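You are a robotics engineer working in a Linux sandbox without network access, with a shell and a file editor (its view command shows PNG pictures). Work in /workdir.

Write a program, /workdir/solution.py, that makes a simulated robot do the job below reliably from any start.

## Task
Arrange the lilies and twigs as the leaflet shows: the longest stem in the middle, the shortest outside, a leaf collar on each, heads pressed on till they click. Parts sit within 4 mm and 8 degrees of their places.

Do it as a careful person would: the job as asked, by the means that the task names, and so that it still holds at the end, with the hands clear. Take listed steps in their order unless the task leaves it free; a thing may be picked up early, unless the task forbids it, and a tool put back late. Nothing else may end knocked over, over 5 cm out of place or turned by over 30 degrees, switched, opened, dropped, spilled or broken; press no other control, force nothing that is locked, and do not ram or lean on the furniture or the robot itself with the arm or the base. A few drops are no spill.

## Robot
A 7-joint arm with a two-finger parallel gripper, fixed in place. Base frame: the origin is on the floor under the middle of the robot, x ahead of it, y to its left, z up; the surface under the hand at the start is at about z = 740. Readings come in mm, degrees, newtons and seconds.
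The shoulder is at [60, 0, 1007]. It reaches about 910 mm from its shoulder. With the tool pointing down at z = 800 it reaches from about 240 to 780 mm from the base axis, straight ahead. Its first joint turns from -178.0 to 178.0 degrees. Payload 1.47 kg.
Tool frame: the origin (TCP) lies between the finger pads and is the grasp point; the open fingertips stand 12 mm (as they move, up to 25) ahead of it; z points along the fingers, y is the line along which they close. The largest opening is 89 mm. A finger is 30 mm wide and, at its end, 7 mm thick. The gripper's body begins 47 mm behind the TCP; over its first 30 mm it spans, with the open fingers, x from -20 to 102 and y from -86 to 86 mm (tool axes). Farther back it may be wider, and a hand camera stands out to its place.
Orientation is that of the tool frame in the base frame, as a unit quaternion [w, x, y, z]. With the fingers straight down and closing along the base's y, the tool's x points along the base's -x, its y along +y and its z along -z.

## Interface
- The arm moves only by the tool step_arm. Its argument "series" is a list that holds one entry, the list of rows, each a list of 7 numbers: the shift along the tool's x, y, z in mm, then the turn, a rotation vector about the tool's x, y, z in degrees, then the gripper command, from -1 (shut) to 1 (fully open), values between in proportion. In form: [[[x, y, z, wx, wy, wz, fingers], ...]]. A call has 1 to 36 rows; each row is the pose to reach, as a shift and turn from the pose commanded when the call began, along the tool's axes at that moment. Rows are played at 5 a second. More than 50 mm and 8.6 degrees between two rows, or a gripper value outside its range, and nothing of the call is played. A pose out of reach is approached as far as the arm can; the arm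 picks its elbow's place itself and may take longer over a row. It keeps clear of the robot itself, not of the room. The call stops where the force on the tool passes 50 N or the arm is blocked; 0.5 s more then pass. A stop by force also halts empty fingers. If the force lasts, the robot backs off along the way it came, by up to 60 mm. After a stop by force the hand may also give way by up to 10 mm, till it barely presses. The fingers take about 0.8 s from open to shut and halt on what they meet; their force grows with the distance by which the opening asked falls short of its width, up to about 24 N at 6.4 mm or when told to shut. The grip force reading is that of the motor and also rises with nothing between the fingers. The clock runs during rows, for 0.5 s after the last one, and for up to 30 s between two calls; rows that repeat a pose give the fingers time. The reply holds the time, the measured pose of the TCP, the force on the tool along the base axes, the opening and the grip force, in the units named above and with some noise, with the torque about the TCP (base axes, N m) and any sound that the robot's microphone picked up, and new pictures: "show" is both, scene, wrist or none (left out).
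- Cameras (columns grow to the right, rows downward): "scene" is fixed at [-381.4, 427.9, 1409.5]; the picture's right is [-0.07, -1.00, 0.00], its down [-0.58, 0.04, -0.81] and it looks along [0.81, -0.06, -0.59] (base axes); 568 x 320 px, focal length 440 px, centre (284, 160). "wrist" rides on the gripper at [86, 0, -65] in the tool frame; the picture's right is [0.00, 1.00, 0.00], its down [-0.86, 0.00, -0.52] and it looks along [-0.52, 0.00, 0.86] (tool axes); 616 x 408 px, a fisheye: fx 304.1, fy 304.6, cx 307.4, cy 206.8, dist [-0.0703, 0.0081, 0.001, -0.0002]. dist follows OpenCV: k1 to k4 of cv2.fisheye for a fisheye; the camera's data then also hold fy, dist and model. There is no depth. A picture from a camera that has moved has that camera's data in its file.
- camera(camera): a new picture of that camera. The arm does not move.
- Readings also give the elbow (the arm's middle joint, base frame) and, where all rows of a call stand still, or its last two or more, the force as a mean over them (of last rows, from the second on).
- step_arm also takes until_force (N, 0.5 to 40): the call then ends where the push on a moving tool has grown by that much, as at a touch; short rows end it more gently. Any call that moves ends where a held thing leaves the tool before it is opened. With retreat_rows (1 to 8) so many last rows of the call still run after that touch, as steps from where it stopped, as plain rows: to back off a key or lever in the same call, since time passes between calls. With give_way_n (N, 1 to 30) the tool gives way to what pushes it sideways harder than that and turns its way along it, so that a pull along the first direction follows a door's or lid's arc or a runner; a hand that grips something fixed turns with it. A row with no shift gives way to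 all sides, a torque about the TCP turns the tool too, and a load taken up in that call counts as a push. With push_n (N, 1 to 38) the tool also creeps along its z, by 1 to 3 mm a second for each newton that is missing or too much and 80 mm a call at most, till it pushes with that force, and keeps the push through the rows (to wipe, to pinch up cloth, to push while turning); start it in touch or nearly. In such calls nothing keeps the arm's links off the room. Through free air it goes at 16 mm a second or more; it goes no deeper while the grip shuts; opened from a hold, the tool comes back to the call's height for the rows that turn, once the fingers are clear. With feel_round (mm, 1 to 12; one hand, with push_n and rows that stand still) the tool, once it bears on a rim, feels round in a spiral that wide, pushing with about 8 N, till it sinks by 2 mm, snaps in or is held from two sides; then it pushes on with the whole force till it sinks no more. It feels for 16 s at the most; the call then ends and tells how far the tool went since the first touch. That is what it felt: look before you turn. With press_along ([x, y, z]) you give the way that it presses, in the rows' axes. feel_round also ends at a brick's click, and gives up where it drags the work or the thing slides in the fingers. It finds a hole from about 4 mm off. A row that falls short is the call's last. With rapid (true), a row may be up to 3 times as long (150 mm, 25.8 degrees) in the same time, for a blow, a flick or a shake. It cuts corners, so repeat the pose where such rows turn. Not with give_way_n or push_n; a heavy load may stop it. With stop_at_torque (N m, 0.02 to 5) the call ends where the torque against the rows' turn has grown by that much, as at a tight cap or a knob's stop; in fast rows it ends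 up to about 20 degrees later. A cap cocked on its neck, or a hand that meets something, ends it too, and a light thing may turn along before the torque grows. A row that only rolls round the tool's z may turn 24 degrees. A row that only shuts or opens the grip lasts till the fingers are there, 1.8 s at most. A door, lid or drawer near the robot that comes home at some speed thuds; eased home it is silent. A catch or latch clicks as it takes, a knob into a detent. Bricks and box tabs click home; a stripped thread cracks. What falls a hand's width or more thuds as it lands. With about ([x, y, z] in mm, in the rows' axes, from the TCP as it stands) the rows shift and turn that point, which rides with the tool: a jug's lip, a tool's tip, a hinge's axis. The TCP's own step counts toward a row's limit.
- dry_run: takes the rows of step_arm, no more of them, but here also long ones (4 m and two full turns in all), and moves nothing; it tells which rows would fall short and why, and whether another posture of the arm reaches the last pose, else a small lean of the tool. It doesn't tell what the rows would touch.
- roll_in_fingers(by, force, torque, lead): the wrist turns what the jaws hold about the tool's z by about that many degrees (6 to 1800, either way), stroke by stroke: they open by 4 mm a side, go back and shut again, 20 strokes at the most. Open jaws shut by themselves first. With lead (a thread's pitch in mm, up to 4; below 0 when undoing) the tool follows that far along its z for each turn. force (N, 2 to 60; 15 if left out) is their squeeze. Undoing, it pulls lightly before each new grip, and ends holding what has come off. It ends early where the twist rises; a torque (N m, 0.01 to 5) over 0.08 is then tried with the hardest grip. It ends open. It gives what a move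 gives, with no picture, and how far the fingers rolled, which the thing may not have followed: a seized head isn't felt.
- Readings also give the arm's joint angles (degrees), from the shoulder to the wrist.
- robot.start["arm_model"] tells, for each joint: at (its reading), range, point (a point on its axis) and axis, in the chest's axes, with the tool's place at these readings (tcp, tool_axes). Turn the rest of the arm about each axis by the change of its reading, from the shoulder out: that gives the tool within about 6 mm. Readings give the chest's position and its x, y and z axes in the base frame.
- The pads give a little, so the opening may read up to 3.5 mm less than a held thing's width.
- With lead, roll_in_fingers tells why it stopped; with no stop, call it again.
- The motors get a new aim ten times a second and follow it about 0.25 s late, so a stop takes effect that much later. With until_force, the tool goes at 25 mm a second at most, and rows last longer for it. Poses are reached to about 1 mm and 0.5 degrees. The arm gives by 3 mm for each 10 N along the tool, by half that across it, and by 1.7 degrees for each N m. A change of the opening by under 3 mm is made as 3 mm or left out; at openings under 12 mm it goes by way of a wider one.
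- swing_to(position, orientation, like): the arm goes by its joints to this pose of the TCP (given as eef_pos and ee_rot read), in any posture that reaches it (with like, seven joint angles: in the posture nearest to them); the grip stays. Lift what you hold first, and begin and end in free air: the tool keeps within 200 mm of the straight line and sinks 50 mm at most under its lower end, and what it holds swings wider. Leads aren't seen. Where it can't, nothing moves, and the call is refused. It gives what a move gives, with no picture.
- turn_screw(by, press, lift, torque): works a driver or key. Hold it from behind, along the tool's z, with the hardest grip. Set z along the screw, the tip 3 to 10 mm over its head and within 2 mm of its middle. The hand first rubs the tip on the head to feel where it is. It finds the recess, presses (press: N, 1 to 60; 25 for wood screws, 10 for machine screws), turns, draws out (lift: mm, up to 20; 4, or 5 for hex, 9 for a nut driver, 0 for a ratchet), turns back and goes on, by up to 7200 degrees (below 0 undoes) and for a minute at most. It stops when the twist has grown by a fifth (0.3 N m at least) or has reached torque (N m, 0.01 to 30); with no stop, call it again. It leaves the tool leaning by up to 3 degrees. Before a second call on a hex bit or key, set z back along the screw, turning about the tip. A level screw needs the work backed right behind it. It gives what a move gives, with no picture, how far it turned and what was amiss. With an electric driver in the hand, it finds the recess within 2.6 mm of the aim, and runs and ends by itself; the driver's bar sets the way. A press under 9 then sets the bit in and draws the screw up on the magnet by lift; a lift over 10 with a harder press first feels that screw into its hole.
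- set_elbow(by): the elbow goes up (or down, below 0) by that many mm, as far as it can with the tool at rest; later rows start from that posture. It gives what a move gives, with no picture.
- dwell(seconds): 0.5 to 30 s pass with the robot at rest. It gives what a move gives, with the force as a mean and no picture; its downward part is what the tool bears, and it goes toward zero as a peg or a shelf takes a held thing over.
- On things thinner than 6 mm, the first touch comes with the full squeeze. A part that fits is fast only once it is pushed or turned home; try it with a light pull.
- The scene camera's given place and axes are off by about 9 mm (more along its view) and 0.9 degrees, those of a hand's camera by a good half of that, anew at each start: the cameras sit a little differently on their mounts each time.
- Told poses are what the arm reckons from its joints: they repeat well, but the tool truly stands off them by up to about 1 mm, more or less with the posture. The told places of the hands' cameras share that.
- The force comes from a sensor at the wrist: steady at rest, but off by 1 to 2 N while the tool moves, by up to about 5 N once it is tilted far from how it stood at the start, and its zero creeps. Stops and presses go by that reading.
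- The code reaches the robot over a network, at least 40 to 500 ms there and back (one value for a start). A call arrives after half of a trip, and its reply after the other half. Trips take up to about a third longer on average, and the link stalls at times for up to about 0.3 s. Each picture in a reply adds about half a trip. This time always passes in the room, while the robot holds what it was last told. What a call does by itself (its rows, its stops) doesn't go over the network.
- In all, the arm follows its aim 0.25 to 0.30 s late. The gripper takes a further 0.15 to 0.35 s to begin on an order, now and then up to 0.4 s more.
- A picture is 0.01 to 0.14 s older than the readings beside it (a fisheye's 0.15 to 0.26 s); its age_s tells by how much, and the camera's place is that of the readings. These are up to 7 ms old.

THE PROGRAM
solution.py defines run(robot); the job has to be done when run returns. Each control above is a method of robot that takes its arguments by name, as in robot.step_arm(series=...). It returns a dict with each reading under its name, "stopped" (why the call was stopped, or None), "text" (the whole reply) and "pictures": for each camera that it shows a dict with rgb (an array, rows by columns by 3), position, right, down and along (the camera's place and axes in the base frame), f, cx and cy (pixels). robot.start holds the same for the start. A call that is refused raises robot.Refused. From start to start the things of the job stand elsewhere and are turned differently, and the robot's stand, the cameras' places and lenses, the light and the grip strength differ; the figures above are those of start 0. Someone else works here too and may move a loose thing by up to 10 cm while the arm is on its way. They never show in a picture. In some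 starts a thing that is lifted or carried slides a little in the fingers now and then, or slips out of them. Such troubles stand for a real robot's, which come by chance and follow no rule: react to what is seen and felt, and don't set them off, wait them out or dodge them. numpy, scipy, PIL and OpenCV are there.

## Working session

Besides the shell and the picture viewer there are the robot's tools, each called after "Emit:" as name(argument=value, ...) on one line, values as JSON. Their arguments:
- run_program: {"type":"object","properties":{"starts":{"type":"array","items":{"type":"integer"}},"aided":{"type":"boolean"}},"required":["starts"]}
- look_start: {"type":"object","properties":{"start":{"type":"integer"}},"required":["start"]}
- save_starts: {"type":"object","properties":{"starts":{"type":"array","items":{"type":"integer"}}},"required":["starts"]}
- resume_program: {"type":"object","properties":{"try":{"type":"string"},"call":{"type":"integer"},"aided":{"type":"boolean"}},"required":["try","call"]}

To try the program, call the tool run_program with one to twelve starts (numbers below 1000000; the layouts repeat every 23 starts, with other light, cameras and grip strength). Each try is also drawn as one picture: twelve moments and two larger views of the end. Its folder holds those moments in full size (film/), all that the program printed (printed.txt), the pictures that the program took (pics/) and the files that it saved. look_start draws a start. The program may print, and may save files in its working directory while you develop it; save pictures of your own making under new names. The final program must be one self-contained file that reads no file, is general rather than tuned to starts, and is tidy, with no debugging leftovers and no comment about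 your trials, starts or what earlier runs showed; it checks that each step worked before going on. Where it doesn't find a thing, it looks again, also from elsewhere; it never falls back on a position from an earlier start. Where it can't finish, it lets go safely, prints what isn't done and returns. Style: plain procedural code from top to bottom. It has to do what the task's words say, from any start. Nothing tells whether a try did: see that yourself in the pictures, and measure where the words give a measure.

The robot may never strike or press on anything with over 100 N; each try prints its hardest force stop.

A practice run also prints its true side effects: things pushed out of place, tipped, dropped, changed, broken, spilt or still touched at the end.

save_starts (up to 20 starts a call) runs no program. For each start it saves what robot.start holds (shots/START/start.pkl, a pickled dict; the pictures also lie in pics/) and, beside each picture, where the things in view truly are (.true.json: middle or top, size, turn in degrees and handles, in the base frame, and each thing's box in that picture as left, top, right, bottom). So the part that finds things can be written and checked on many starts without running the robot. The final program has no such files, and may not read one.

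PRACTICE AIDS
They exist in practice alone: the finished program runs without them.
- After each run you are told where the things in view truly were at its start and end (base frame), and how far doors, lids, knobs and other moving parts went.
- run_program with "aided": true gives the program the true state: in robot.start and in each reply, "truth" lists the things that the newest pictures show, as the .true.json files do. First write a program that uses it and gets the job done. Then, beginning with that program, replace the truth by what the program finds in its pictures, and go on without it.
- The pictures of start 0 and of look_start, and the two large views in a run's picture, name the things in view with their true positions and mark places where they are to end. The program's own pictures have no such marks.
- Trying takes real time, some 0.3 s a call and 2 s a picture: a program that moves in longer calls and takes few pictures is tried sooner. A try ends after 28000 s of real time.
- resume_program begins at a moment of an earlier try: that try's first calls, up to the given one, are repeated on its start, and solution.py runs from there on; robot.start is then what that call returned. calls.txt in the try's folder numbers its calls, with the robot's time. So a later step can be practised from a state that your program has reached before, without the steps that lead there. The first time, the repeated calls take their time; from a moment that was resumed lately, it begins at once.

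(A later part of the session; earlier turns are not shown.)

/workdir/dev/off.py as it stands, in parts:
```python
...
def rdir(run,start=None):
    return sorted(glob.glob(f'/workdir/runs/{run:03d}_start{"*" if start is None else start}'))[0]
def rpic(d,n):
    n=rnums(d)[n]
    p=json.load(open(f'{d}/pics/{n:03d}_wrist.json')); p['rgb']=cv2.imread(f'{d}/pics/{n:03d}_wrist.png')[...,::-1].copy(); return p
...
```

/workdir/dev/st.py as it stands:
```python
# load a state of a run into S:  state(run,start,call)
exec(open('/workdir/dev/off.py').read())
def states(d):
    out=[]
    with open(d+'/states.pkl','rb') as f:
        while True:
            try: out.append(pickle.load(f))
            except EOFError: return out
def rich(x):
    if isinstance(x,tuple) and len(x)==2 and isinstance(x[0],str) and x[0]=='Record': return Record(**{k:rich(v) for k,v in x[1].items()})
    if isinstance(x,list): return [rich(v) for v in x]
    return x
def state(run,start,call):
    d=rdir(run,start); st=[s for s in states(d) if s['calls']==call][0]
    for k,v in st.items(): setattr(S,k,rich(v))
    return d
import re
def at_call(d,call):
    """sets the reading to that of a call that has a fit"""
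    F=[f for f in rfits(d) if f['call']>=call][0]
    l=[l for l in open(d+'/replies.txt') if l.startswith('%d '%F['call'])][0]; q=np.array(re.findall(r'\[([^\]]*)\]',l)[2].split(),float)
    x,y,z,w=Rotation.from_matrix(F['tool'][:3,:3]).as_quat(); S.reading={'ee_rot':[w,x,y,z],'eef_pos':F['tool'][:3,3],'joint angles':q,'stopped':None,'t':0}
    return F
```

Emit:
run_program(starts=[41,48,31,26], aided=true)

```text
start 41: the program ran to its end; ended at 2375 s after 938 calls; force stops 0; side effects: none; picture: runs/025_start41/film.png
truly, at the start (base frame, mm): wooden flower stand middle [447.0, 410.0, 773.0], turned 46.0 degrees; short green stem middle [69.0, 566.0, 796.0], turned -53.0 degrees; green leaf collar middle [412.0, 185.0, 755.0], turned 126.0 degrees; medium green stem middle [117.0, 602.0, 808.0], turned -53.0 degrees; green leaf collar middle [502.0, 100.0, 767.0], turned 23.0 degrees; long green stem middle [153.0, 554.0, 821.0], turned -53.0 degrees; green leaf collar middle [825.0, 171.0, 755.0], turned 92.0 degrees; medium green stem middle [142.0, 470.0, 808.0], turned -53.0 degrees; green leaf collar middle [794.0, 292.0, 755.0], turned 116.0 degrees; short green stem middle [105.0, 518.0, 796.0], turned -53.0 degrees; green leaf collar middle [692.0, 363.0, 755.0], turned 127.0 degrees; brown willow twig middle [188.0, 635.0, 852.0], turned -53.0 degrees; brown willow twig middle [242.0, 563.0, 852.0], turned -53.0 degrees; brown willow twig middle [251.0, 683.0, 852.0], turned -53.0 degrees; brown willow twig middle [306.0, 611.0, 852.0], turned -53.0 degrees; white lily head middle [454.0, 178.0, 755.0], turned -169.0 degrees
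truly, at the end (base frame, mm): wooden flower stand middle [447.0, 410.0, 773.0], turned 46.0 degrees; short green stem middle [367.0, 294.0, 827.0], turned -67.0 degrees; green leaf collar middle [365.0, 292.0, 840.0], turned 101.0 degrees; green leaf collar middle [562.0, 497.0, 840.0], turned 168.0 degrees; long green stem middle [465.0, 393.0, 853.0], turned -157.0 degrees; green leaf collar middle [516.0, 449.0, 866.0], turned -68.0 degrees; medium green stem middle [611.0, 349.0, 751.0], turned 165.0 degrees; green leaf collar middle [599.0, 322.0, 754.0], turned -22.0 degrees; green leaf collar middle [466.0, 393.0, 891.0], turned -54.0 degrees; brown willow twig middle [387.0, 412.0, 883.0], turned 42.0 degrees; brown willow twig middle [334.0, 356.0, 882.0], turned 46.0 degrees; brown willow twig middle [496.0, 525.0, 882.0], turned -31.0 degrees; brown willow twig middle [443.0, 470.0, 883.0], turned 50.0 degrees; white lily head middle [356.0, 283.0, 895.0], turned -135.0 degrees; yellow lily head middle [521.0, 453.0, 921.0], turned 44.0 degrees; white lily head middle [467.0, 392.0, 947.0], turned 109.0 degrees
Giving up: the leaf collar slipped out of the fingers.
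Not done: the leaf collar at socket 2.

start 48: the program ran to its end; ended at 1323 s after 476 calls; force stops 0; side effects: none; picture: runs/025_start48/film.png
truly, at the start (base frame, mm): wooden flower stand middle [527.0, 343.0, 773.0], turned 164.0 degrees; short green stem middle [98.0, 500.0, 796.0], turned -68.0 degrees; green leaf collar middle [444.0, 187.0, 755.0], turned 164.0 degrees; medium green stem middle [154.0, 522.0, 808.0], turned -68.0 degrees; green leaf collar middle [614.0, -114.0, 749.0], turned 67.0 degrees; long green stem middle [176.0, 466.0, 821.0], turned -68.0 degrees; green leaf collar middle [608.0, -71.0, 767.0], turned 19.0 degrees; medium green stem middle [142.0, 388.0, 808.0], turned -68.0 degrees; green leaf collar middle [435.0, 66.0, 755.0], turned -38.0 degrees; short green stem middle [120.0, 444.0, 796.0], turned -68.0 degrees; green leaf collar middle [858.0, 152.0, 755.0], turned -78.0 degrees; brown willow twig middle [231.0, 534.0, 852.0], turned -69.0 degrees; brown willow twig middle [264.0, 450.0, 852.0], turned -69.0 degrees; brown willow twig middle [304.0, 563.0, 852.0], turned -69.0 degrees; brown willow twig middle [338.0, 480.0, 852.0], turned -69.0 degrees; white lily head middle [887.0, -19.0, 755.0], turned -119.0 degrees
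truly, at the end (base frame, mm): wooden flower stand middle [527.0, 343.0, 773.0], turned 164.0 degrees; green leaf collar middle [397.0, 404.0, 840.0], turned -72.0 degrees; medium green stem middle [602.0, 344.0, 840.0], turned -85.0 degrees; green leaf collar middle [614.0, -114.0, 749.0], turned 67.0 degrees; long green stem middle [531.0, 364.0, 853.0], turned -85.0 degrees; green leaf collar middle [462.0, 386.0, 866.0], turned -131.0 degrees; medium green stem middle [465.0, 385.0, 840.0], turned -85.0 degrees; green leaf collar middle [670.0, 324.0, 840.0], turned -142.0 degrees; short green stem middle [666.0, 325.0, 827.0], turned 6.0 degrees; green leaf collar middle [606.0, 342.0, 866.0], turned -81.0 degrees; brown willow twig middle [625.0, 267.0, 882.0], turned 152.0 degrees; brown willow twig middle [476.0, 311.0, 883.0], turned 173.0 degrees; brown willow twig middle [403.0, 334.0, 882.0], turned 7.0 degrees; brown willow twig middle [552.0, 289.0, 883.0], turned -14.0 degrees; white lily head middle [887.0, -19.0, 755.0], turned -119.0 degrees; yellow lily head middle [-39.0, 599.0, 755.0], turned -102.0 degrees
Giving up: the leaf collar cannot be taken as it lies.
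Not done: the leaf collar at socket 3.
Not done: the white head at socket 1.
Not done: the white head at socket 5.
Not done: the yellow head at socket 2.
Not done: the yellow head at socket 4.
Not done: the white head at socket 3.

start 31: the program ran to its end; ended at 1773 s after 615 calls; force stops 0; side effects: none; picture: runs/025_start31/film.png
truly, at the start (base frame, mm): wooden flower stand middle [439.0, 297.0, 773.0], turned -142.0 degrees; short green stem middle [159.0, 422.0, 796.0], turned -40.0 degrees; green leaf collar middle [501.0, 80.0, 755.0], turned 53.0 degrees; medium green stem middle [198.0, 468.0, 808.0], turned -40.0 degrees; green leaf collar middle [549.0, 81.0, 747.0], turned 52.0 degrees; long green stem middle [244.0, 430.0, 821.0], turned -40.0 degrees; green leaf collar middle [721.0, -99.0, 767.0], turned -46.0 degrees; medium green stem middle [251.0, 345.0, 808.0], turned -40.0 degrees; green leaf collar middle [425.0, 40.0, 755.0], turned -44.0 degrees; short green stem middle [205.0, 384.0, 796.0], turned -40.0 degrees; green leaf collar middle [690.0, -24.0, 767.0], turned -134.0 degrees; brown willow twig middle [259.0, 516.0, 852.0], turned -40.0 degrees; brown willow twig middle [329.0, 458.0, 852.0], turned -40.0 degrees; brown willow twig middle [310.0, 577.0, 852.0], turned -40.0 degrees; brown willow twig middle [380.0, 519.0, 852.0], turned -40.0 degrees; white lily head middle [833.0, 40.0, 767.0], turned -43.0 degrees
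truly, at the end (base frame, mm): wooden flower stand middle [439.0, 297.0, 773.0], turned -141.0 degrees; green leaf collar middle [366.0, 268.0, 866.0], turned 104.0 degrees; green leaf collar middle [422.0, 314.0, 891.0], turned -61.0 degrees; long green stem middle [423.0, 314.0, 853.0], turned -77.0 degrees; green leaf collar middle [314.0, 226.0, 840.0], turned 161.0 degrees; green leaf collar middle [484.0, 362.0, 866.0], turned 155.0 degrees; green leaf collar middle [537.0, 403.0, 840.0], turned -83.0 degrees; brown willow twig middle [375.0, 190.0, 882.0], turned -18.0 degrees; brown willow twig middle [436.0, 237.0, 883.0], turned -40.0 degrees; brown willow twig middle [558.0, 336.0, 882.0], turned -40.0 degrees; brown willow twig middle [499.0, 287.0, 883.0], turned -40.0 degrees; white lily head middle [546.0, 411.0, 895.0], turned 99.0 degrees; yellow lily head middle [489.0, 367.0, 921.0], turned 100.0 degrees; white lily head middle [304.0, 218.0, 894.0], turned -141.0 degrees; yellow lily head middle [360.0, 264.0, 921.0], turned -143.0 degrees; white lily head middle [419.0, 314.0, 947.0], turned 158.0 degrees
All twigs, stems, collars and heads are in place.

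start 26: the program ran to its end; ended at 2324 s after 830 calls; force stops 0; side effects: none; picture: runs/025_start26/film.png
truly, at the start (base frame, mm): wooden flower stand middle [457.0, 412.0, 773.0], turned 137.0 degrees; short green stem middle [72.0, 514.0, 796.0], turned -39.0 degrees; green leaf collar middle [277.0, 223.0, 755.0], turned -177.0 degrees; medium green stem middle [109.0, 561.0, 808.0], turned -39.0 degrees; green leaf collar middle [595.0, 401.0, 755.0], turned 133.0 degrees; long green stem middle [156.0, 523.0, 821.0], turned -39.0 degrees; green leaf collar middle [472.0, 237.0, 755.0], turned 174.0 degrees; medium green stem middle [165.0, 439.0, 808.0], turned -39.0 degrees; green leaf collar middle [642.0, 175.0, 767.0], turned -39.0 degrees; short green stem middle [119.0, 476.0, 796.0], turned -39.0 degrees; green leaf collar middle [532.0, 96.0, 767.0], turned 163.0 degrees; brown willow twig middle [170.0, 609.0, 852.0], turned -39.0 degrees; brown willow twig middle [241.0, 553.0, 852.0], turned -39.0 degrees; brown willow twig middle [220.0, 671.0, 852.0], turned -39.0 degrees; brown willow twig middle [290.0, 615.0, 852.0], turned -39.0 degrees; white lily head middle [852.0, 26.0, 755.0], turned 135.0 degrees
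truly, at the end (base frame, mm): wooden flower stand middle [457.0, 412.0, 773.0], turned 137.0 degrees; green leaf collar middle [475.0, 424.0, 891.0], turned -146.0 degrees; green leaf collar middle [577.0, 331.0, 840.0], turned -168.0 degrees; long green stem middle [474.0, 426.0, 853.0], turned -51.0 degrees; green leaf collar middle [369.0, 526.0, 840.0], turned -100.0 degrees; medium green stem middle [525.0, 379.0, 840.0], turned -77.0 degrees; green leaf collar middle [528.0, 376.0, 866.0], turned 69.0 degrees; green leaf collar middle [418.0, 480.0, 866.0], turned -86.0 degrees; brown willow twig middle [455.0, 352.0, 883.0], turned 12.0 degrees; brown willow twig middle [514.0, 300.0, 882.0], turned -9.0 degrees; brown willow twig middle [342.0, 460.0, 882.0], turned 14.0 degrees; brown willow twig middle [397.0, 408.0, 883.0], turned 8.0 degrees; white lily head middle [476.0, 423.0, 947.0], turned -145.0 degrees; yellow lily head middle [413.0, 485.0, 921.0], turned 64.0 degrees; white lily head middle [361.0, 534.0, 895.0], turned 81.0 degrees; yellow lily head middle [534.0, 371.0, 921.0], turned -25.0 degrees
Not done: the leaf collar at socket 4 sits askew.
```

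```bash
cd /workdir; for s in 41 48 31 26; do echo "## $s"; ./sm 25 $s | cut -c1-1500; done
```

```text
## 41
world call 23 t 64.7 mount [0.
s0 #23  g49.6
s9 #263  g13.9 e e
s10 #289  g14.8 e e
s11 #323  N-64.6 N-64.4
s11 #341  N-5.4 N-5.6
s11 #352  g15.7 !the fingers did not close on the leaf collar as planned 
s11 #365  !the leaf collar cannot be taken as it lies 
s11 #370  g83.5 U
s12 #417  g83.5 U
s13 #465  U g83.5 U
s15 #541  g56.0 e e e e e e e e e e e e e e !the white head does not go in 
s15 #604  e e
s17 #648  GONE-yellow f f f !the yellow head has been moved 
s17 #655  f f f f !the yellow head is not where it was 
s17 #662  f !the fingers met something on their way to the yellow head 
s17 #674  f f f f !the fingers met something on their way to the yellow head 
s17 #684  f f f f !the fingers met something on their way to the yellow head 
s17 #694  f !the fingers met something on their way to the yellow head 
s17 #704  f !the yellow head is not where it was 
s17 #712  f !the yellow head cannot be taken as it lies 
s17 #724  g56.0
s19 #802  !a leaf collar is not in its place 
s11 #826  f N11.1 N9.6
s11 #842  f f f f f f f f ANEW f f f f f f f f f f f f f f f f g6.1 !the fingers did not close on the leaf collar as planned 
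s11 #857  f f f f f f g6.1 !the fingers did not close on the leaf collar as planned 
s11 #869  f f ANEW !the leaf collar is not where it was 
s11 #873  f f f f f f f f f f f f f f f f f g6.1 !the fingers did not close on the leaf collar as planned 
s11 #887  U f f f f f f f f f f f f f f f f f f f f f f f f f f f g6.1 !the fingers did not close on the leaf collar as planned 
s11 #917  GONE-collar f f f f f f f f !the leaf collar has been moved 
s11 #922  g83.5 [933 stopped in row 8: the held thing left the tool; the commanded pose is now the measured] !the leaf collar slipped out of the fingers 
## 48
world call 29 t 84.3 mount [3.
s0 #29  g33.6
s2 #99  g6.7 e e
s11 #313  U g83.7
s12 #362  g83.7 U
s13 #411  !no leaf collar can be taken as it lies 
s13 #411  f f !the leaf collar cannot be taken as it lies 
s13 #419  !no leaf collar can be taken as it lies 
s13 #420  f f !no leaf collar can be taken as it lies 
s13 #424  f f !no leaf collar can be taken as it lies 
s13 #428  f f !no leaf collar can be taken as it lies 
s13 #432  f f !the leaf collar cannot be taken as it lies 
s13 #439  !no leaf collar can be taken as it lies 
s13 #440  f f !the leaf collar cannot be taken as it lies 
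s13 #447  !no leaf collar can be taken as it lies 
s13 #448  f f !no leaf collar can be taken as it lies 
s13 #452  f f !the leaf collar cannot be taken as it lies 
s13 #462  !no leaf collar can be taken as it lies 
s13 #463  f f !the leaf collar cannot be taken as it lies 
## 31
world call 29 t 89.4 mount [-5
s8 #212  g6.0 e e
s13 #346  g5.5 !the fingers did not close on the leaf collar as planned 
s13 #359  g83.5 U
s14 #411  g56.0 e e
s15 #443  !the white head cannot be taken as it lies 
s15 #449  !the white head cannot be taken as it lies 
s15 #455  !the arm did not get where it was sent 
s15 #457  U g56.0
s18 #564  g48.0 !the arm did not get where it was sent 
s18 #583  U e
s19 #599  U
## 26
world call 29 t 90.0 mount [2.
s0 #29  g83.6
s5 #177  g6.0 e e
s9 #279  g14.0 e e
s14 #412  g56.0 e e e e e e e e e e e e
s15 #476  U g56.0
s16 #531  g56.0 e e e
s17 #566  g49.1
s18 #625  U g49.7 U
s18 #652  g56.0 e e e e e e e !the arm did not get where it was sent 
s18 #694  e e e e e e e e e
s19 #742 
s19 #773  N-7.9 N-7.6
s19 #786  !a leaf collar sits askew and cannot be reached 
s19 #787  !a leaf collar sits askew and cannot be reached 
s19 #789  !a leaf collar sits askew and cannot be reached 
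s19 #791  !a leaf collar sits askew and cannot be reached 
s19 #793  !a leaf collar sits askew and cannot be reached 
s19 #795  N-11.6 N-12.6
s19 #810  U
```

```bash
cd /workdir && ./lg 25 41 289 352 | cut -c1-220; ./lg 25 41 541 660 | cut -c1-220 | grep -v "engage" | head -90
```

```text
(no output)
```

View /workdir/runs/025_start41/film.png

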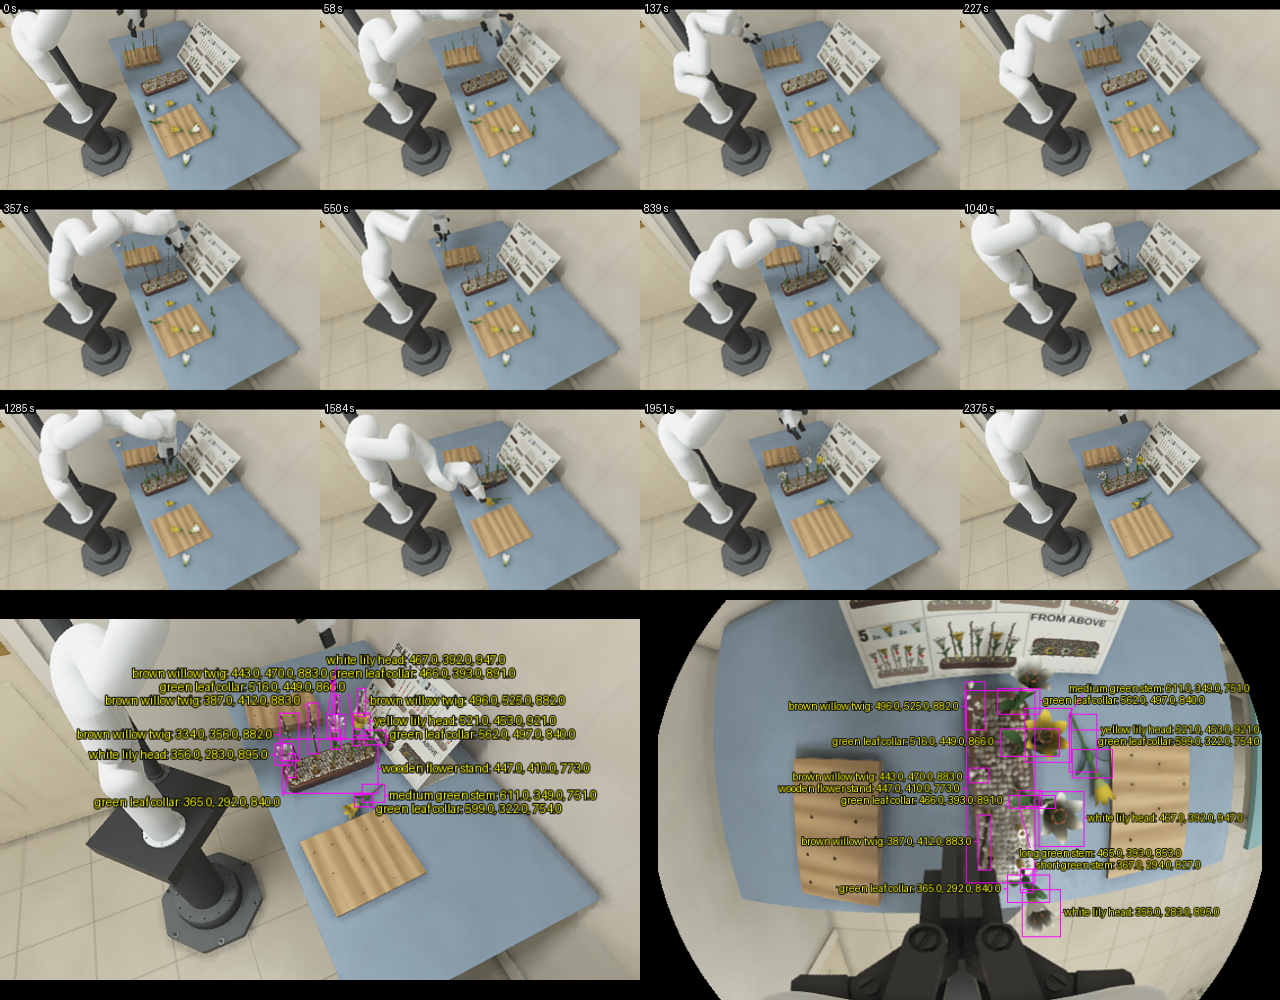

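```bash
cd /workdir && cat lg; L=runs/025_start41/log.txt; grep -n "=== step" $L | sed -n '10,26p' | cut -c1-100
```

```text
#!/bin/bash
# lg run start [from-step [to-step]]
f=$(printf "runs/%03d_start%s/log.txt" $1 $2)
awk -v a=${3:-0} -v b=${4:-${3:-99}} 'BEGIN{s=-1} /^=== step/{s=$3} s>=a&&s<=b' $f | sed 's/array//g; s/np.float64//g; s/  */ /g; s/\[ /[/g' | cut -c1-${W:-165}
149:=== step 8 [('short', 4, 0)] call 236 t 595 real 398
163:=== step 9 [('collar', 0, 55)] call 263 t 653 real 433
184:=== step 10 [('collar', 4, 125)] call 289 t 720 real 486
205:=== step 11 [('collar', 1, 115)] call 323 t 814 real 552
213:=== step 11 [('collar', 1, 115)] call 341 t 857 real 585
220:=== step 11 [('collar', 1, 115)] call 352 t 883 real 602
230:=== step 11 [('collar', 1, 115)] call 365 t 909 real 616
237:=== step 11 [('collar', 1, 115)] call 370 t 924 real 622
249:=== step 11 [('collar', 1, 115)] call 393 t 980 real 657
267:=== step 12 [('collar', 3, 65)] call 417 t 1043 real 705
278:=== step 12 [('collar', 3, 65)] call 440 t 1101 real 737
295:=== step 13 [('collar', 2, 80)] call 465 t 1167 real 787
306:=== step 13 [('collar', 2, 80)] call 489 t 1227 real 821
322:=== step 14 [('white', 0, 0)] call 513 t 1288 real 863
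342:=== step 15 [('white', 4, 0)] call 541 t 1354 real 910
374:=== step 15 [('white', 4, 0)] call 604 t 1464 real 992
388:=== step 16 [('yellow', 1, 0)] call 622 t 1510 real 1031
```

```bash
cd /workdir && ./lg 25 41 10 11 | head -48; ./lg 25 41 15 16; ./lg 25 41 17 17 | head -20
```

```text
=== step 10 [('collar', 4, 125)] call 289 t 720 real 486
plan collar [501.3 99.9 764.1] n 40 (([12., 14., -30., 11., 0.]), '54+200', ([15.3, 35.1, 0.3, 88.2, -4.3, 86.6, -5.5]))
plan collar [691.8 362.4 752.1] n 28 (([12., 14., 15., -4., 1.]), '66+177', ([36.8, 67.9, -2.6, 34.1, -13.1, 77.3, 91.6]))
plan collar [793.6 291.3 751.8] n 0 None
plan collar [823.1 170.9 752.8] n 0 None
 fit part collar #292 p109 d [0.6 -0.6 0.5 1.2 0.1 0.1] score 0.84 ERR [0.3 -0.8 0.8] tilt 1/0 yaw 23/23.0
plan collar [502.2 99.3 764.5] n 37 (([12., 14., -30., 11., 0.]), '57+202', ([14.8, 35.5, 0.3, 87.6, -3.6, 87. , -6.8]))
 fit part collar #295 p110 d [-0.1 -0.1 0.3 -0.6 0.6 -0.4] score 0.85 ERR [0.3 -0.7 1.1] tilt 1/0 yaw 22/23.0
plan collar [502.3 99.3 764.8] n 41 (([12., 14., -30., 11., 0.]), '55+203', ([15. , 36.1, 0.3, 86.6, -3.9, 87.8, -5.9]))
gap 14.8 14 [0.3 -0.2 -0.3 0. -0. 0. ]
 fit load collar #303 p112 d [0.4 0.1 -0.6 -0.1 -1.4 0.4] score 0.87 0.85 ERR [-0.7 -0.8 -0.1] tilt 12/12 yaw -121/-121.0
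 fit stand stand #303 p112 d [0. 0. 0. 0. 0. 0.] score 0.25 0.25 0.44 
 fit placed4 short #303 p112 d [0.1 2.1 0. -0.5 -0.1 0. ] score 0.69 0.99 ERR [-1.6 -1.5 0.2] tilt 11/10 yaw -29/-80.0
 fit load collar #306 p114 d [-0.3 -0. -0.1 -0.5 0.1 -0.2] score 0.84 0.82 ERR [0.2 -0.4 0. ] tilt 11/11 yaw -122/-122.0
 fit stand stand #306 p114 d [2. 1.1 0. 0. 0. 0. ] score 0.25 0.25 0.89 
 fit placed4 short #306 p114 d [0.4 1.2 0. 2.3 0.1 -0. ] score 0.73 1.00 ERR [-1. -0.2 0.3] tilt 9/10 yaw -29/-80.0
engage [-1.7 0. ] False height 52.1 of 52.0 [-0.9, 1.3, 1.4]
engage [0. 0.] True height -0.0 of 52.0 [-0.4, 1.2, 2.2]
 fit stand stand #315 p116 d [0. 0. 0. 0. 0. -0.] score 0.23 0.23 0.78 
 fit placed4 collar #315 p116 d [-0.7 0.7 -1. 1. -3.7 0.5] score 0.83 0.31 -1.01 68.02 ERR [-0.2 -0.8 -0.9] tilt 12/13 yaw -121/-121.0
 fit placed4 collar #323 p120 d [-0.1 0.3 1.1 -0.4 0.3 -0. ] score 0.87 0.50 0.07 67.99 ERR [0.2 -0.7 0.1] tilt 12/13 yaw -121/-121.0
=== step 11 [('collar', 1, 115)] call 323 t 814 real 552
nudge plan -64.6 24 0 38 90 5 45 lag -30.2 doubt 1.3 cost 47+1
 fit stand stand #327 p122 d [1.4 -1. 0. 0. 0. -0.1] score 0.25 0.25 1.07 
 fit placed4 collar #327 p122 d [1. -1.1 -0.3 0.2 0.2 -0.2] score 0.91 0.51 -0.23 67.81 ERR [0.4 -0.9 0.1] tilt 12/13 yaw -121/-121.0
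nudge plan -64.4 24 0 38 120 5 90 lag -28.8 doubt 1.3 cost 49+1
 fit stand stand #334 p124 d [0. 0.1 0. 0. 0. -0.1] score 0.17 0.17 1.20 
 fit placed4 collar #334 p124 d [0. -0.3 0.9 0.1 -0.1 2.4] score 0.95 0.46 0.64 5.80 ERR [0.7 -0.5 0.9] tilt 12/13 yaw 176/176.0
 fit placed4 collar #341 p128 d [0.3 -0.4 -0.6 -0.3 -0.1 -0.2] score 0.93 0.50 -0.01 5.63 ERR [0.3 -0.3 0.2] tilt 12/13 yaw 176/176.0
=== step 11 [('collar', 1, 115)] call 341 t 857 real 585
nudge plan -5.4 24 0 44 30 5 315 lag -22.1 doubt 0.9 cost 38+1
 fit stand stand #346 p130 d [0.6 0.8 0. 0. 0. 0.1] score 0.21 0.21 1.69 
 fit placed4 collar #346 p130 d [-0.3 0.9 0.3 -0.5 -0.2 0.2] score 0.92 0.52 0.33 5.87 ERR [0.3 -0.1 0.7] tilt 12/13 yaw 176/176.0
nudge plan -5.6 24 0 44 30 5 315 lag -22.3 doubt 1.0 cost 38+1
 fit stand stand #352 p132 d [0.2 0. 0. 0. 0. -0. ] score 0.21 0.21 1.62 
 fit placed4 collar #352 p132 d [-0.1 0.4 -0.5 -0.1 0.2 2.1] score 0.93 0.53 -0.20 2.42 ERR [0.3 -0.4 0.2] tilt 11/13 yaw 173/172.0
=== step 11 [('collar', 1, 115)] call 352 t 883 real 602
plan collar [691.8 362.4 752.1] n 22 (([12., 14., -15., -8., 1.]), '62+20', ([37.7, 67.8, -2.6, 34.1, -13.1, 77.5, -87.5]))
plan collar [793.6 291.3 751.8] n 0 None
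plan collar [823.1 170.9 752.8] n 0 None
 fit part collar #358 p134 d [-4.3 0. -3.5 1.8 1.7 -0.1] score 0.81 ERR [2.5 -3.4 -3. ] tilt 2/0 yaw 127/127.0
plan collar [694.5 359.4 748.7] n 4 (([12., 14., -15., 4., 2.]), '123+20', ([37.9, 45.6, -4.2, 77.1, -19.2, 45.4, -78.1]))
 fit part collar #361 p135 d [1.7 -0.3 1.6 -0.4 0. 0.1] score 0.73 ERR [1.6 -1.9 -1.5] tilt 2/0 yaw 127/127.0
plan collar [693.7 361. 750.2] n 2 (([12., 14., -15., 4., 2.]), '95+20', ([38. , 45.3, -4.3, 77.9, -19.3, 44.6, -77.8]))
gap 15.7 14 [-0.2 -0.3 0. 0. -0.1 -0. ]
TROUBLE the fingers did not close on the leaf collar as planned 
=== step 11 [('collar', 1, 115)] call 365 t 909 real 616
plan collar [693.7 361. 750.2] n 2 (([12., 14., 15., -4., 2.]), '93+23', ([38. , 45.3, -4.3, 77.9, -19.3, 44.6, 102.2]))
=== step 15 [('white', 4, 0)] call 541 t 1354 real 910
plan white [719.3 132.2 767.5] n 1 (([61.5, 56. , -75. , 0. , 0. ]), '36+84', ([9.5, 50.6, 0.8, 60.3, 6.7, 67.2, 136.3]))
plan white [726.6 -37.9 753.8] n 6 (([61.5, 56. , -55. , 0. , 1. ]), '44+13', ([9.3, 41.8, -2.9, 79.4, -20.1, 58.1, 98.7]))
 fit part white #546 p190 d [-1.3 1.7 0.9 3.6 3.6 -4.8] score 0.80 ERR [363.9 -148.9 -127.3] tilt 74/12 yaw 113/-135.0
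plan white [719.9 133. 767.2] n 1 (([61.5, 56. , -75. , 0. , 0. ]), '47+84', ([12.8, 53.2, 0. , 55.5, 0.3, 70.1, 144.1]))
 fit part white #549 p191 d [0. -0. 0.1 0.2 0.2 0.2] score 0.80 ERR [-7. 171.2 12.5] tilt 74/73 yaw 113/35.0
plan white [720. 133.1 767.1] n 1 (([61.5, 56. , -75. , 0. , 0. ]), '37+84', ([12.8, 54. , 0. , 54.2, 0.3, 71.1, 144.1]))
gap 56.0 56 [0.1 -0.7 0.1 -0.3 0.1 0.3]
 fit load white #556 p193 d [0.4 -0.6 -0.7 1.5 1.2 -3.9] score 0.50 0.55 ERR [246.5 233.5 52.3] tilt 7/12 yaw 132/-135.0
 fit stand stand #556 p193 d [0. -0. 0. 0. 0. 0.] score 0.00 0.00 0.00 
 fit placed4 short #556 p193 d [-0.2 -0.2 0. -1.1 1.4 0. ] score 0.72 0.10 ERR [0.7 0.1 0.1] tilt 10/13 yaw -29/-79.0
 fit load white #559 p195 d [-0.4 -0.3 0. 0.2 1. -3.3] score 0.53 0.57 ERR [247.4 219.4 52.8] tilt 8/12 yaw 103/-135.0
 fit stand stand #559 p195 d [0. -0. 0. 0. 0. 0.] score 0.00 0.00 0.00 
 fit placed4 short #559 p195 d [-0.3 -0.1 0. -0.5 1.4 0. ] score 0.74 0.12 ERR [0.4 -0.2 0.2] tilt 10/13 yaw -29/-79.0
 fit load white #562 p197 d [-0.3 -0. -0. -0.1 0.1 -1. ] score 0.53 0.53 ERR [232.4 218.5 25.3] tilt 9/12 yaw 105/-135.0
 fit stand stand #562 p197 d [0. -0. 0. 0. 0. 0.] score 0.00 0.00 0.00 
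 fit placed4 short #562 p197 d [-0.8 -0.3 0. -0.4 1.1 0. ] score 0.73 0.24 ERR [-0.3 -0.1 0.2] tilt 10/13 yaw -29/-79.0
engage [0. 0.] False height 12.6 of 12.5 [-0.5, 3.6, 0.6]
engage [-1.7 0. ] False height 12.5 of 12.5 [-0.5, 3.3, 0.2]
engage [1.7 0. ] False height 12.5 of 12.5 [-0.4, 3.4, 0.5]
engage [-0.8 1.5] False height 12.3 of 12.5 [-0.2, 3.4, 0.4]
engage [-0.8 -1.5] False height 12.7 of 12.5 [0.1, 3.4, 0.7]
engage [0.8 1.5] False height 12.4 of 12.5 [0.1, 3.7, 0.8]
engage [0.8 -1.5] False height 12.6 of 12.5 [-0.1, 3.7, 0.8]
engage [-2.5 1.5] False height 12.3 of 12.5 [-0.5, 3.5, 0.7]
engage [-2.5 -1.5] False height 12.5 of 12.5 [-0.3, 3.4, 0.8]
engage [2.5 1.5] False height 12.6 of 12.5 [-0.3, 3.6, 0.5]
engage [2.5 -1.5] False height 12.0 of 12.5 [-0.4, 3.5, 0.3]
engage [-3.4 0. ] False height 12.2 of 12.5 [-0.4, 3.4, 0.7]
engage [3.4 0. ] False height 11.4 of 12.5 [0.0, 3.4, 0.5]
engage [0. 2.9] False height 12.5 of 12.5 [-0.2, 3.6, 0.3]
TROUBLE the white head does not go in 
=== step 15 [('white', 4, 0)] call 604 t 1464 real 992
 fit load white #608 p199 d [-0.1 0.4 -1.2 -0.8 1.3 1.3] score 0.53 0.56 ERR [251. 219.8 50.2] tilt 10/13 yaw 107/-135.0
 fit stand stand #608 p199 d [0. -0. 0. 0. 0. 0.] score 0.00 0.00 0.00 
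 fit placed4 short #608 p199 d [0.3 -0.1 0. -0.3 -0.7 0. ] score 0.73 0.17 ERR [-0.6 0.2 0.3] tilt 10/13 yaw -29/-77.0
 fit load white #611 p201 d [0. 0.1 0. -0.2 0.6 0.2] score 0.51 0.53 ERR [234.2 220.3 24.9] tilt 9/13 yaw 107/-135.0
 fit stand stand #611 p201 d [0. -0. 0. 0. 0. 0.] score 0.00 0.00 0.00 
 fit placed4 short #611 p201 d [-0.3 0.1 0. -0.2 0.6 0. ] score 0.72 0.27 ERR [-0.3 0.3 0.2] tilt 10/13 yaw -29/-77.0
engage [0. 0.] False height 11.9 of 12.5 [-0.7, 3.1, 0.3]
engage [-1.7 0. ] False height 1.9 of 12.5 [0.1, 3.4, 0.5]
press True False height 0.9 [1.3, 4.2, 10.6]
 call 618 None ['heard: snap']
press True True height -10.2 [1.3, 5.9, 11.2]
 fit stand stand #622 p203 d [0. -0. 0. 0. 0. 0.] score 0.20 0.20 0.42 
 fit placed4 white #622 p203 d [1. -0.6 0.2 0.7 0.6 -4. ] score 0.43 0.87 0.22 -3.61 ERR [212.7 220.5 0.1] tilt 11/13 yaw 103/-135.0
=== step 16 [('yellow', 1, 0)] call 622 t 1510 real 1031
plan yellow [635.3 103.1 765.1] n 6 (([61.5, 56. , -55. , 0. , 0. ]), '22+7', ([8.2, 10.4, 1.4, 133. , 5. , 16.7, -10.6]))
plan yellow [545.4 266.4 753.7] n 5 (([61.5, 56. , -55. , 0. , 0. ]), '28+7', ([27.5, 7.5, 0.9, 139. , 10.5, 14.4, -12.2]))
 fit part yellow #627 p205 d [-1.6 0.8 1. -0.6 0.4 -3.3] score 0.80 ERR [88.5 -163.7 12.5] tilt 75/73 yaw -101/147.0
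plan yellow [634.9 102.7 767.1] n 6 (([61.5, 56. , -55. , 0. , 0. ]), '30+7', ([8.4, 10.4, 0.5, 132.2, 15.7, 18.4, -20.2]))
 fit part yellow #630 p206 d [0.4 -0.1 -0.1 -0.1 -0.4 0. ] score 0.80 ERR [88.6 -163.7 12.3] tilt 75/73 yaw -101/147.0
plan yellow [635. 102.7 766.9] n 6 (([61.5, 56. , -55. , 0. , 0. ]), '24+7', ([8.3, 10.5, 0.5, 131.8, 14.9, 19. , -19.5]))
gap 56.0 56 [0.4 0.4 -0.2 0.1 -0.1 -0.4]
 fit load yellow #638 p208 d [-0.1 0.1 -0.6 -0.3 -0.6 1.2] score 0.77 0.75 ERR [-151.8 95.1 217. ] tilt 7/73 yaw -132/147.0
 fit stand stand #638 p208 d [0. -0. 0. 0. 0. 0.] score 0.08 0.08 0.14 
 fit placed1 medium #638 p208 d [-0.5 -0.5 0. -0.6 1.2 -0. ] score 0.85 0.20 ERR [-0.2 0.5 0. ] tilt 7/8 yaw -89/-144.0
 fit load yellow #641 p210 d [-0.2 0. -0.4 -0.1 1.7 1.3] score 0.80 0.75 ERR [-145.4 83.6 194.1] tilt 6/73 yaw -133/147.0
 fit stand stand #641 p210 d [0. -0. 0. 0. 0. 0.] score 0.17 0.17 0.50 
 fit placed1 medium #641 p210 d [0. -0.1 0. -0.2 -0.1 0. ] score 0.87 0.19 ERR [-0. 0.7 0. ] tilt 7/8 yaw -89/-144.0
engage [-1.7 0. ] False height 1.9 of 12.5 [1.0, 3.1, 0.2]
 call 644 None ['heard: snap']
press True True height -0.1 [-0.1, 1.1, 15.9]
 fit stand stand #648 p212 d [0. -0. 0. 0. 0. 0.] score 0.20 0.19 0.47 
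 fit placed1 yellow #648 p212 d [1.2 0.6 0.2 0.4 0.4 -1.8] score 0.68 0.84 0.23 -1.79 ERR [-137.8 66.4 165.9] tilt 8/73 yaw -136/147.0
=== step 17 [('yellow', 3, 0)] call 648 t 1572 real 1075
plan yellow [545.4 266.4 753.7] n 5 (([61.5, 56. , -55. , 0. , 0. ]), '28+25', ([27.5, 7.5, 0.9, 139. , 10.5, 14.4, -12.2]))
gone yellow [545.4 266.4 753.7]
 found yellow False [553.4 235.4 758. ] 0.59 [-0.8 -0.5 0.2]
 found yellow False [499.4 274.4 786. ] 0.27 [-0.8 -0.5 0.3]
 found yellow False [529.4 217.4 786. ] 0.29 [-0.9 -0.5 -0.1]
TROUBLE the yellow head has been moved 
=== step 17 [('yellow', 3, 0)] call 655 t 1587 real 1088
 found yellow False [556.4 238.4 758. ] 0.68 [-0.8 -0.5 0.3]
plan yellow [569. 248.8 753.7] n 6 (([61.5, 56. , -55. , 0. , 1. ]), '38+27', ([25.6, 9.1, 0.2, 136.1, 1.4, 15.7, -7.2]))
 fit part yellow #662 p218 d [-1.7 1.2 1.3 0.9 1.4 -4.4] score 0.40 ERR [21.1 -42.5 0.6] tilt 76/74 yaw -85/135.0
 found yellow False [557. 203.8 786. ] 0.32 [-0.8 -0.5 -0.1]
 found yellow False [521. 260.8 786. ] 0.30 [-0.8 -0.5 -0.1]
 found yellow False [554. 233.8 786. ] 0.39 [-0.8 -0.5 0.2]
TROUBLE the yellow head is not where it was 
=== step 17 [('yellow', 3, 0)] call 662 t 1606 real 1109
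 found yellow False [541. 280.8 786. ] 0.43 [-0.8 -0.4 0.4]
plan yellow [551.5 284.9 773.4] n 15 (([61.5, 56. , -45. , 0. , 0. ]), '20+25', ([30.5, 7. , -2.5, 133.7, 26. , 21.9, -12.7]))
 fit part yellow #669 p222 d [10.6 -6.7 -6.1 9.6 8.6 9.6] score 0.73 ERR [-0.5 -0.6 -0.4] tilt 75/73 yaw -96/135.0
plan yellow [546.8 289.9 754.2] n 2 (([61.5, 56. , -65. , 0. , 0. ]), '56+21', ([31.5, 13.7, -0. , 125.1, -0.3, 31.2, 12.2]))
```

```bash
cd /workdir && sed -n '644,657p' runs/025_start41/replies.txt | cut -c1-200; python - <<'EOF'
exec(open('/workdir/dev/st.py').read())
d=rdir(25,41)
ims=[rpic(d,n)['rgb'][...,::-1] for n in (210,211,212,213,214,215)]
cv2.imwrite('v/a.png',np.vstack([np.hstack(ims[:3]),np.hstack(ims[3:])])[::1,::1])
EOF
```

```text
643 1558.2 [413.9, 331.2, 961.0] [1.0, 3.1, 0.2] 56.0 27.9 [ 39.  45. -11.  58.  27. 124.  16.] stopped in row 11: the force on the tool changed by as much as was asked; the commanded pose now lies on
644 1564.0 [414.9, 332.1, 959.2] [-0.1, 1.1, 15.9] 56.0 28.4 [ 38.  46. -11.  58.  26. 123.  16.] None ['heard: snap']
645 1566.7 [414.8, 331.3, 959.6] [1.1, 3.8, -1.1] 67.6 0.0 [ 38.  46. -11.  58.  26. 124.  16.] None []
646 1568.7 [438.5, 336.1, 971.8] [1.0, 3.6, -0.8] 67.6 0.0 [ 35.  56.  -9.  39.  28. 132.  20.] None []
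647 1570.3 [445.9, 305.3, 998.1] [1.0, 3.8, -0.8] 67.9 0.1 [ 32.  52. -10.  40.  26. 134.  17.] None []
648 1571.9 [438.8, 336.1, 972.2] [1.1, 3.5, -0.8] 67.9 0.1 [ 34.  56.  -8.  38.  28. 132.  20.] None []
649 1575.6 [438.8, 336.0, 972.1] [0.9, 3.6, -1.0] 30.7 16.9 [ 34.  56.  -8.  38.  28. 132.  20.] None []
650 1577.2 [416.5, 319.4, 1011.2] [1.4, 3.8, -1.6] 30.4 15.9 [ 36.  45. -10.  51.  26. 131.  19.] None []
651 1580.7 [484.3, 224.0, 977.3] [-0.7, 1.8, -0.1] 30.4 15.8 [ 40. -11. -13. 134.   1.  38.  -5.] None []
652 1582.1 [483.7, 223.8, 886.1] [-0.6, 1.5, -0.1] 30.4 15.5 [ 41.  -2. -14. 141.   7.  22.  -9.] None []
653 1584.0 [496.9, 234.2, 839.9] [-1.6, 1.1, 2.9] 30.4 15.7 [ 40.   8. -12. 139.  15.  15. -16.] None []
654 1585.4 [513.9, 206.4, 837.3] [-1.0, 1.6, 1.4] 30.4 16.2 [ 36.   8. -11. 138.  20.  16. -24.] None []
655 1587.2 [480.9, 261.6, 839.9] [-0.9, 1.5, 0.0] 30.4 15.7 [ 44.   8. -11. 139.  11.  14.  -8.] None []
656 1592.4 [469.1, 253.0, 882.6] [-0.7, 1.7, -0.1] 30.4 16.1 [ 44.  -1. -12. 141.   4.  21.  -3.] None []
```

View /workdir/v/a.png

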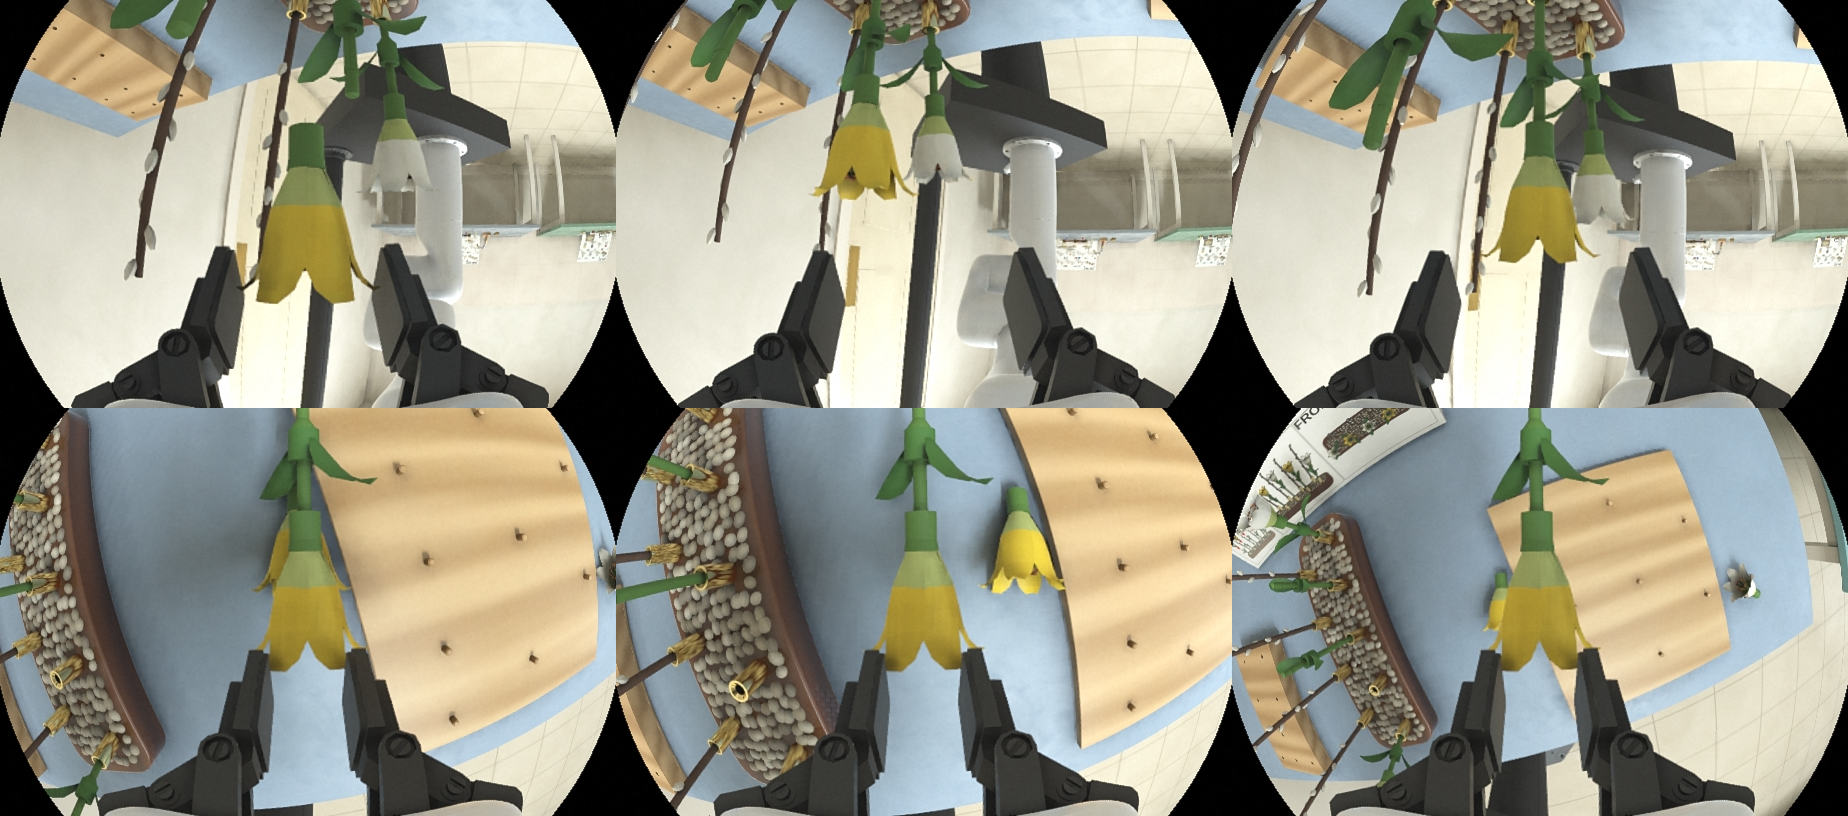

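```bash
cd /workdir && W=150 ./lg 25 26 14 14 | grep -v "stand\|^plan" | head -30; W=150 ./lg 25 26 18 18 | grep -v "stand\|^plan" | tail -42
```

```text
=== step 14 [('white', 0, 0)] call 412 t 1163 real 788
 fit part white #418 p149 d [-0.1 1. -0.6 -0.5 -0.7 0.4] score 0.82 ERR [-376.8 -20. -15. ] tilt 73/81 yaw -80/91.0
 fit part white #421 p150 d [-0.5 0.2 0. 0.4 0.8 0.4] score 0.76 ERR [-376.9 -19.9 -15. ] tilt 74/81 yaw -79/91.0
gap 56.0 56 [0.4 0.1 -0.1 -0.1 0.3 -0.1]
 fit load white #430 p152 d [-0.5 -0.3 0.5 -0.8 1.3 6.2] score 0.45 0.47 ERR [-225.7 298.2 191.7] tilt 15/74 yaw 143/135.0
 fit placed0 short #430 p152 d [-0.4 0.4 0. 2.6 1.5 0. ] score 0.76 0.12 ERR [-1.3 -3.2 0.2] tilt 15/13 yaw -43/-77.0
 fit load white #433 p154 d [-0.9 -0.2 0.1 0.3 -0.5 3.6] score 0.47 0.47 ERR [-241.9 297.8 163.8] tilt 13/74 yaw 140/135.0
 fit placed0 short #433 p154 d [-0.6 1.1 0. 2.3 1.9 0. ] score 0.64 0.22 ERR [-0.6 -2.4 0.2] tilt 16/13 yaw -43/-77.0
 fit load white #435 p156 d [-1.4 -0.4 0. 0.7 -0.6 2.2] score 0.46 0.47 ERR [-241.4 291.6 162.7] tilt 15/74 yaw 140/135.0
 fit placed0 short #435 p156 d [0.8 0.8 0. 0. -0.6 0. ] score 0.62 0.25 ERR [0.1 -2.1 0.1] tilt 15/13 yaw -43/-77.0
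engage [0. 0.] False height 12.6 of 12.5 [-1.9, 1.6, 2.3]
engage [-1.7 0. ] False height 12.7 of 12.5 [-1.7, 1.6, 2.0]
engage [1.7 0. ] False height 12.7 of 12.5 [-1.8, 1.7, 2.2]
engage [-0.8 1.5] False height 12.6 of 12.5 [-2.0, 1.7, 2.1]
engage [-0.8 -1.5] False height 12.5 of 12.5 [-1.8, 1.5, 2.0]
engage [0.8 1.5] False height 12.4 of 12.5 [-1.9, 1.8, 1.9]
engage [0.8 -1.5] False height 12.4 of 12.5 [-1.9, 1.8, 1.8]
engage [-2.5 1.5] False height 12.5 of 12.5 [-2.1, 1.5, 2.2]
engage [-2.5 -1.5] False height 12.3 of 12.5 [-1.9, 1.9, 2.0]
engage [2.5 1.5] False height 11.9 of 12.5 [-1.9, 1.9, 1.8]
engage [2.5 -1.5] False height 11.7 of 12.5 [-2.4, 1.8, 1.2]
engage [-3.4 0. ] False height 4.9 of 12.5 [-2.1, 1.3, 2.0]
press True False height 1.0 [-1.6, 0.4, 11.8]
 call 472 None ['heard: snap']
press True True height -3.4 [0.6, -0.8, 22.8]
 fit placed0 white #476 p158 d [2.6 -1.1 -0.2 0.7 1.6 -0.9] score 0.42 0.86 -0.22 -0.59 ERR [-267.3 296.2 139.5] tilt 13/74 yaw 137/135.0
 fit part white #634 p197 d [1. 1.5 0.9 3.8 1.2 -1. ] score 0.83 ERR [0.4 0.9 0.4] tilt 73/74 yaw 108/135.0
 fit part white #637 p198 d [-0.1 0.2 0. -0.1 -0.1 -0.3] score 0.83 ERR [0.3 0.9 0.6] tilt 73/74 yaw 108/135.0
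gap 49.7 49.6 [-0.3 -0.6 -0.5 0.1 -0.2 0.1]
untwist [56.9 -15.7 23.2 87.1 6.2 106.4 -18.3] [86.9 -14. 0.5 87. 0. 106. -12. ]
 fit load white #647 p200 d [-0.3 -0.8 1.8 -0.5 2.2 -0.3] score 0.58 0.59 ERR [1.8 -0.3 0.9] tilt 71/69 yaw -25/6.0
=== step 18 [('white', 2, 0)] call 652 t 1828 real 1208
 fit part white #656 p202 d [-0.5 -0.2 0.2 -2.8 0.7 -1.7] score 0.75 ERR [0.8 -0.5 1.7] tilt 73/74 yaw -23/6.0
 fit part white #659 p203 d [0.2 0. -0.2 -0.1 -0. -0.1] score 0.76 ERR [0.9 -0.4 1.5] tilt 73/74 yaw -23/6.0
gap 56.0 56 [-0.4 -0.1 0.1 0. -0.1 -0.1]
 fit load white #668 p205 d [0.1 -0.4 -0.2 -1.1 0. -1. ] score 0.48 0.48 ERR [-0.6 -1.3 1.8] tilt 2/2 yaw 136/-162.0
 fit placed2 long #668 p205 d [0.3 -0.4 0. -1.1 1.3 -0. ] score 0.80 0.22 ERR [-1.1 -1.7 -0.1] tilt 3/2 yaw -29/-68.0
 fit load white #671 p207 d [-0. -0.1 -0.2 0.1 0.5 -1. ] score 0.48 0.49 ERR [-0.3 -0.9 0.5] tilt 3/3 yaw 136/-161.0
 fit placed2 long #671 p207 d [0.7 0.7 0. 0. -0.7 -0. ] score 0.83 0.24 ERR [-0.5 -2. -0.1] tilt 3/2 yaw -28/-68.0
engage [-0.8 1.5] False height 13.6 of 12.5 [-0.2, 1.0, 1.2]
engage [0. 0.] False height 13.7 of 12.5 [-0.1, 1.0, 1.2]
engage [0.8 1.5] False height 13.3 of 12.5 [-0.2, 0.5, 1.3]
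engage [-1.7 0. ] False height 13.3 of 12.5 [0.0, 0.7, 1.1]
engage [-2.5 1.5] False height 13.1 of 12.5 [-0.1, 0.7, 1.0]
engage [1.7 0. ] False height 13.3 of 12.5 [0.1, 0.4, 1.2]
engage [0. 2.9] True height -2.6 of 12.5 [-0.2, 0.8, 0.1]
press True False height -12.5 [0.0, 0.6, 0.4]
press True False height -17.4 [-0.5, 1.0, 12.3]
TROUBLE the arm did not get where it was sent 
=== step 18 [('white', 2, 0)] call 694 t 1930 real 1274
 fit load white #698 p209 d [0.4 -0.4 -0.1 -0.1 -1.1 1.4] score 0.48 0.51 ERR [-0.4 -0.8 0.8] tilt 3/6 yaw 138/-160.0
 fit placed2 long #698 p209 d [0.5 1. 0.1 4.6 -1.7 0. ] score 0.86 0.17 ERR [-0.4 -1.7 -0.1] tilt 2/2 yaw -28/-66.0
 fit load white #701 p211 d [0.3 0. 0.1 -0. 0.2 0.4] score 0.47 0.51 ERR [-0.4 -1. 0.6] tilt 3/3 yaw 137/-162.0
 fit placed2 long #701 p211 d [0.1 0.3 0. 0.3 0.1 -0. ] score 0.89 0.24 ERR [-0.2 -1.8 -0.1] tilt 3/2 yaw -28/-66.0
engage [-0.8 1.5] False height 13.0 of 12.5 [-0.1, 0.6, 1.0]
engage [0.8 1.5] False height 13.3 of 12.5 [-0.1, 0.6, 1.2]
engage [0. 2.9] False height 13.2 of 12.5 [0.0, 0.5, 1.3]
engage [-1.7 2.9] False height 13.1 of 12.5 [-0.3, 0.7, 1.2]
engage [1.7 2.9] False height 13.2 of 12.5 [-0.2, 0.6, 1.3]
engage [0. 0.] False height 13.0 of 12.5 [-0.1, 0.8, 1.5]
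engage [-2.5 1.5] False height 12.8 of 12.5 [-0.3, 0.5, 1.1]
engage [2.5 1.5] False height 12.9 of 12.5 [0.0, 0.5, 1.1]
engage [-1.7 0. ] False height 2.0 of 12.5 [-0.2, 0.8, 1.7]
press True False height 1.1 [-1.0, 0.3, 13.6]
 call 729 None ['heard: snap']
press True True height -5.3 [-0.7, 0.1, 21.1]
 fit placed2 white #733 p213 d [0.6 0.1 0.6 -0.2 0.4 -1.8] score 0.25 0.86 0.00 -0.25 ERR [-20.7 -4.7 1.5] tilt 3/6 yaw 135/-143.0
 fit placed2 white #742 p217 d [-1.1 -5.1 0.9 1.9 -0.8 16.1] score 0.56 0.65 0.91 15.86 ERR [0.4 -0.6 1. ] tilt 1/1 yaw 153/-145.0
```

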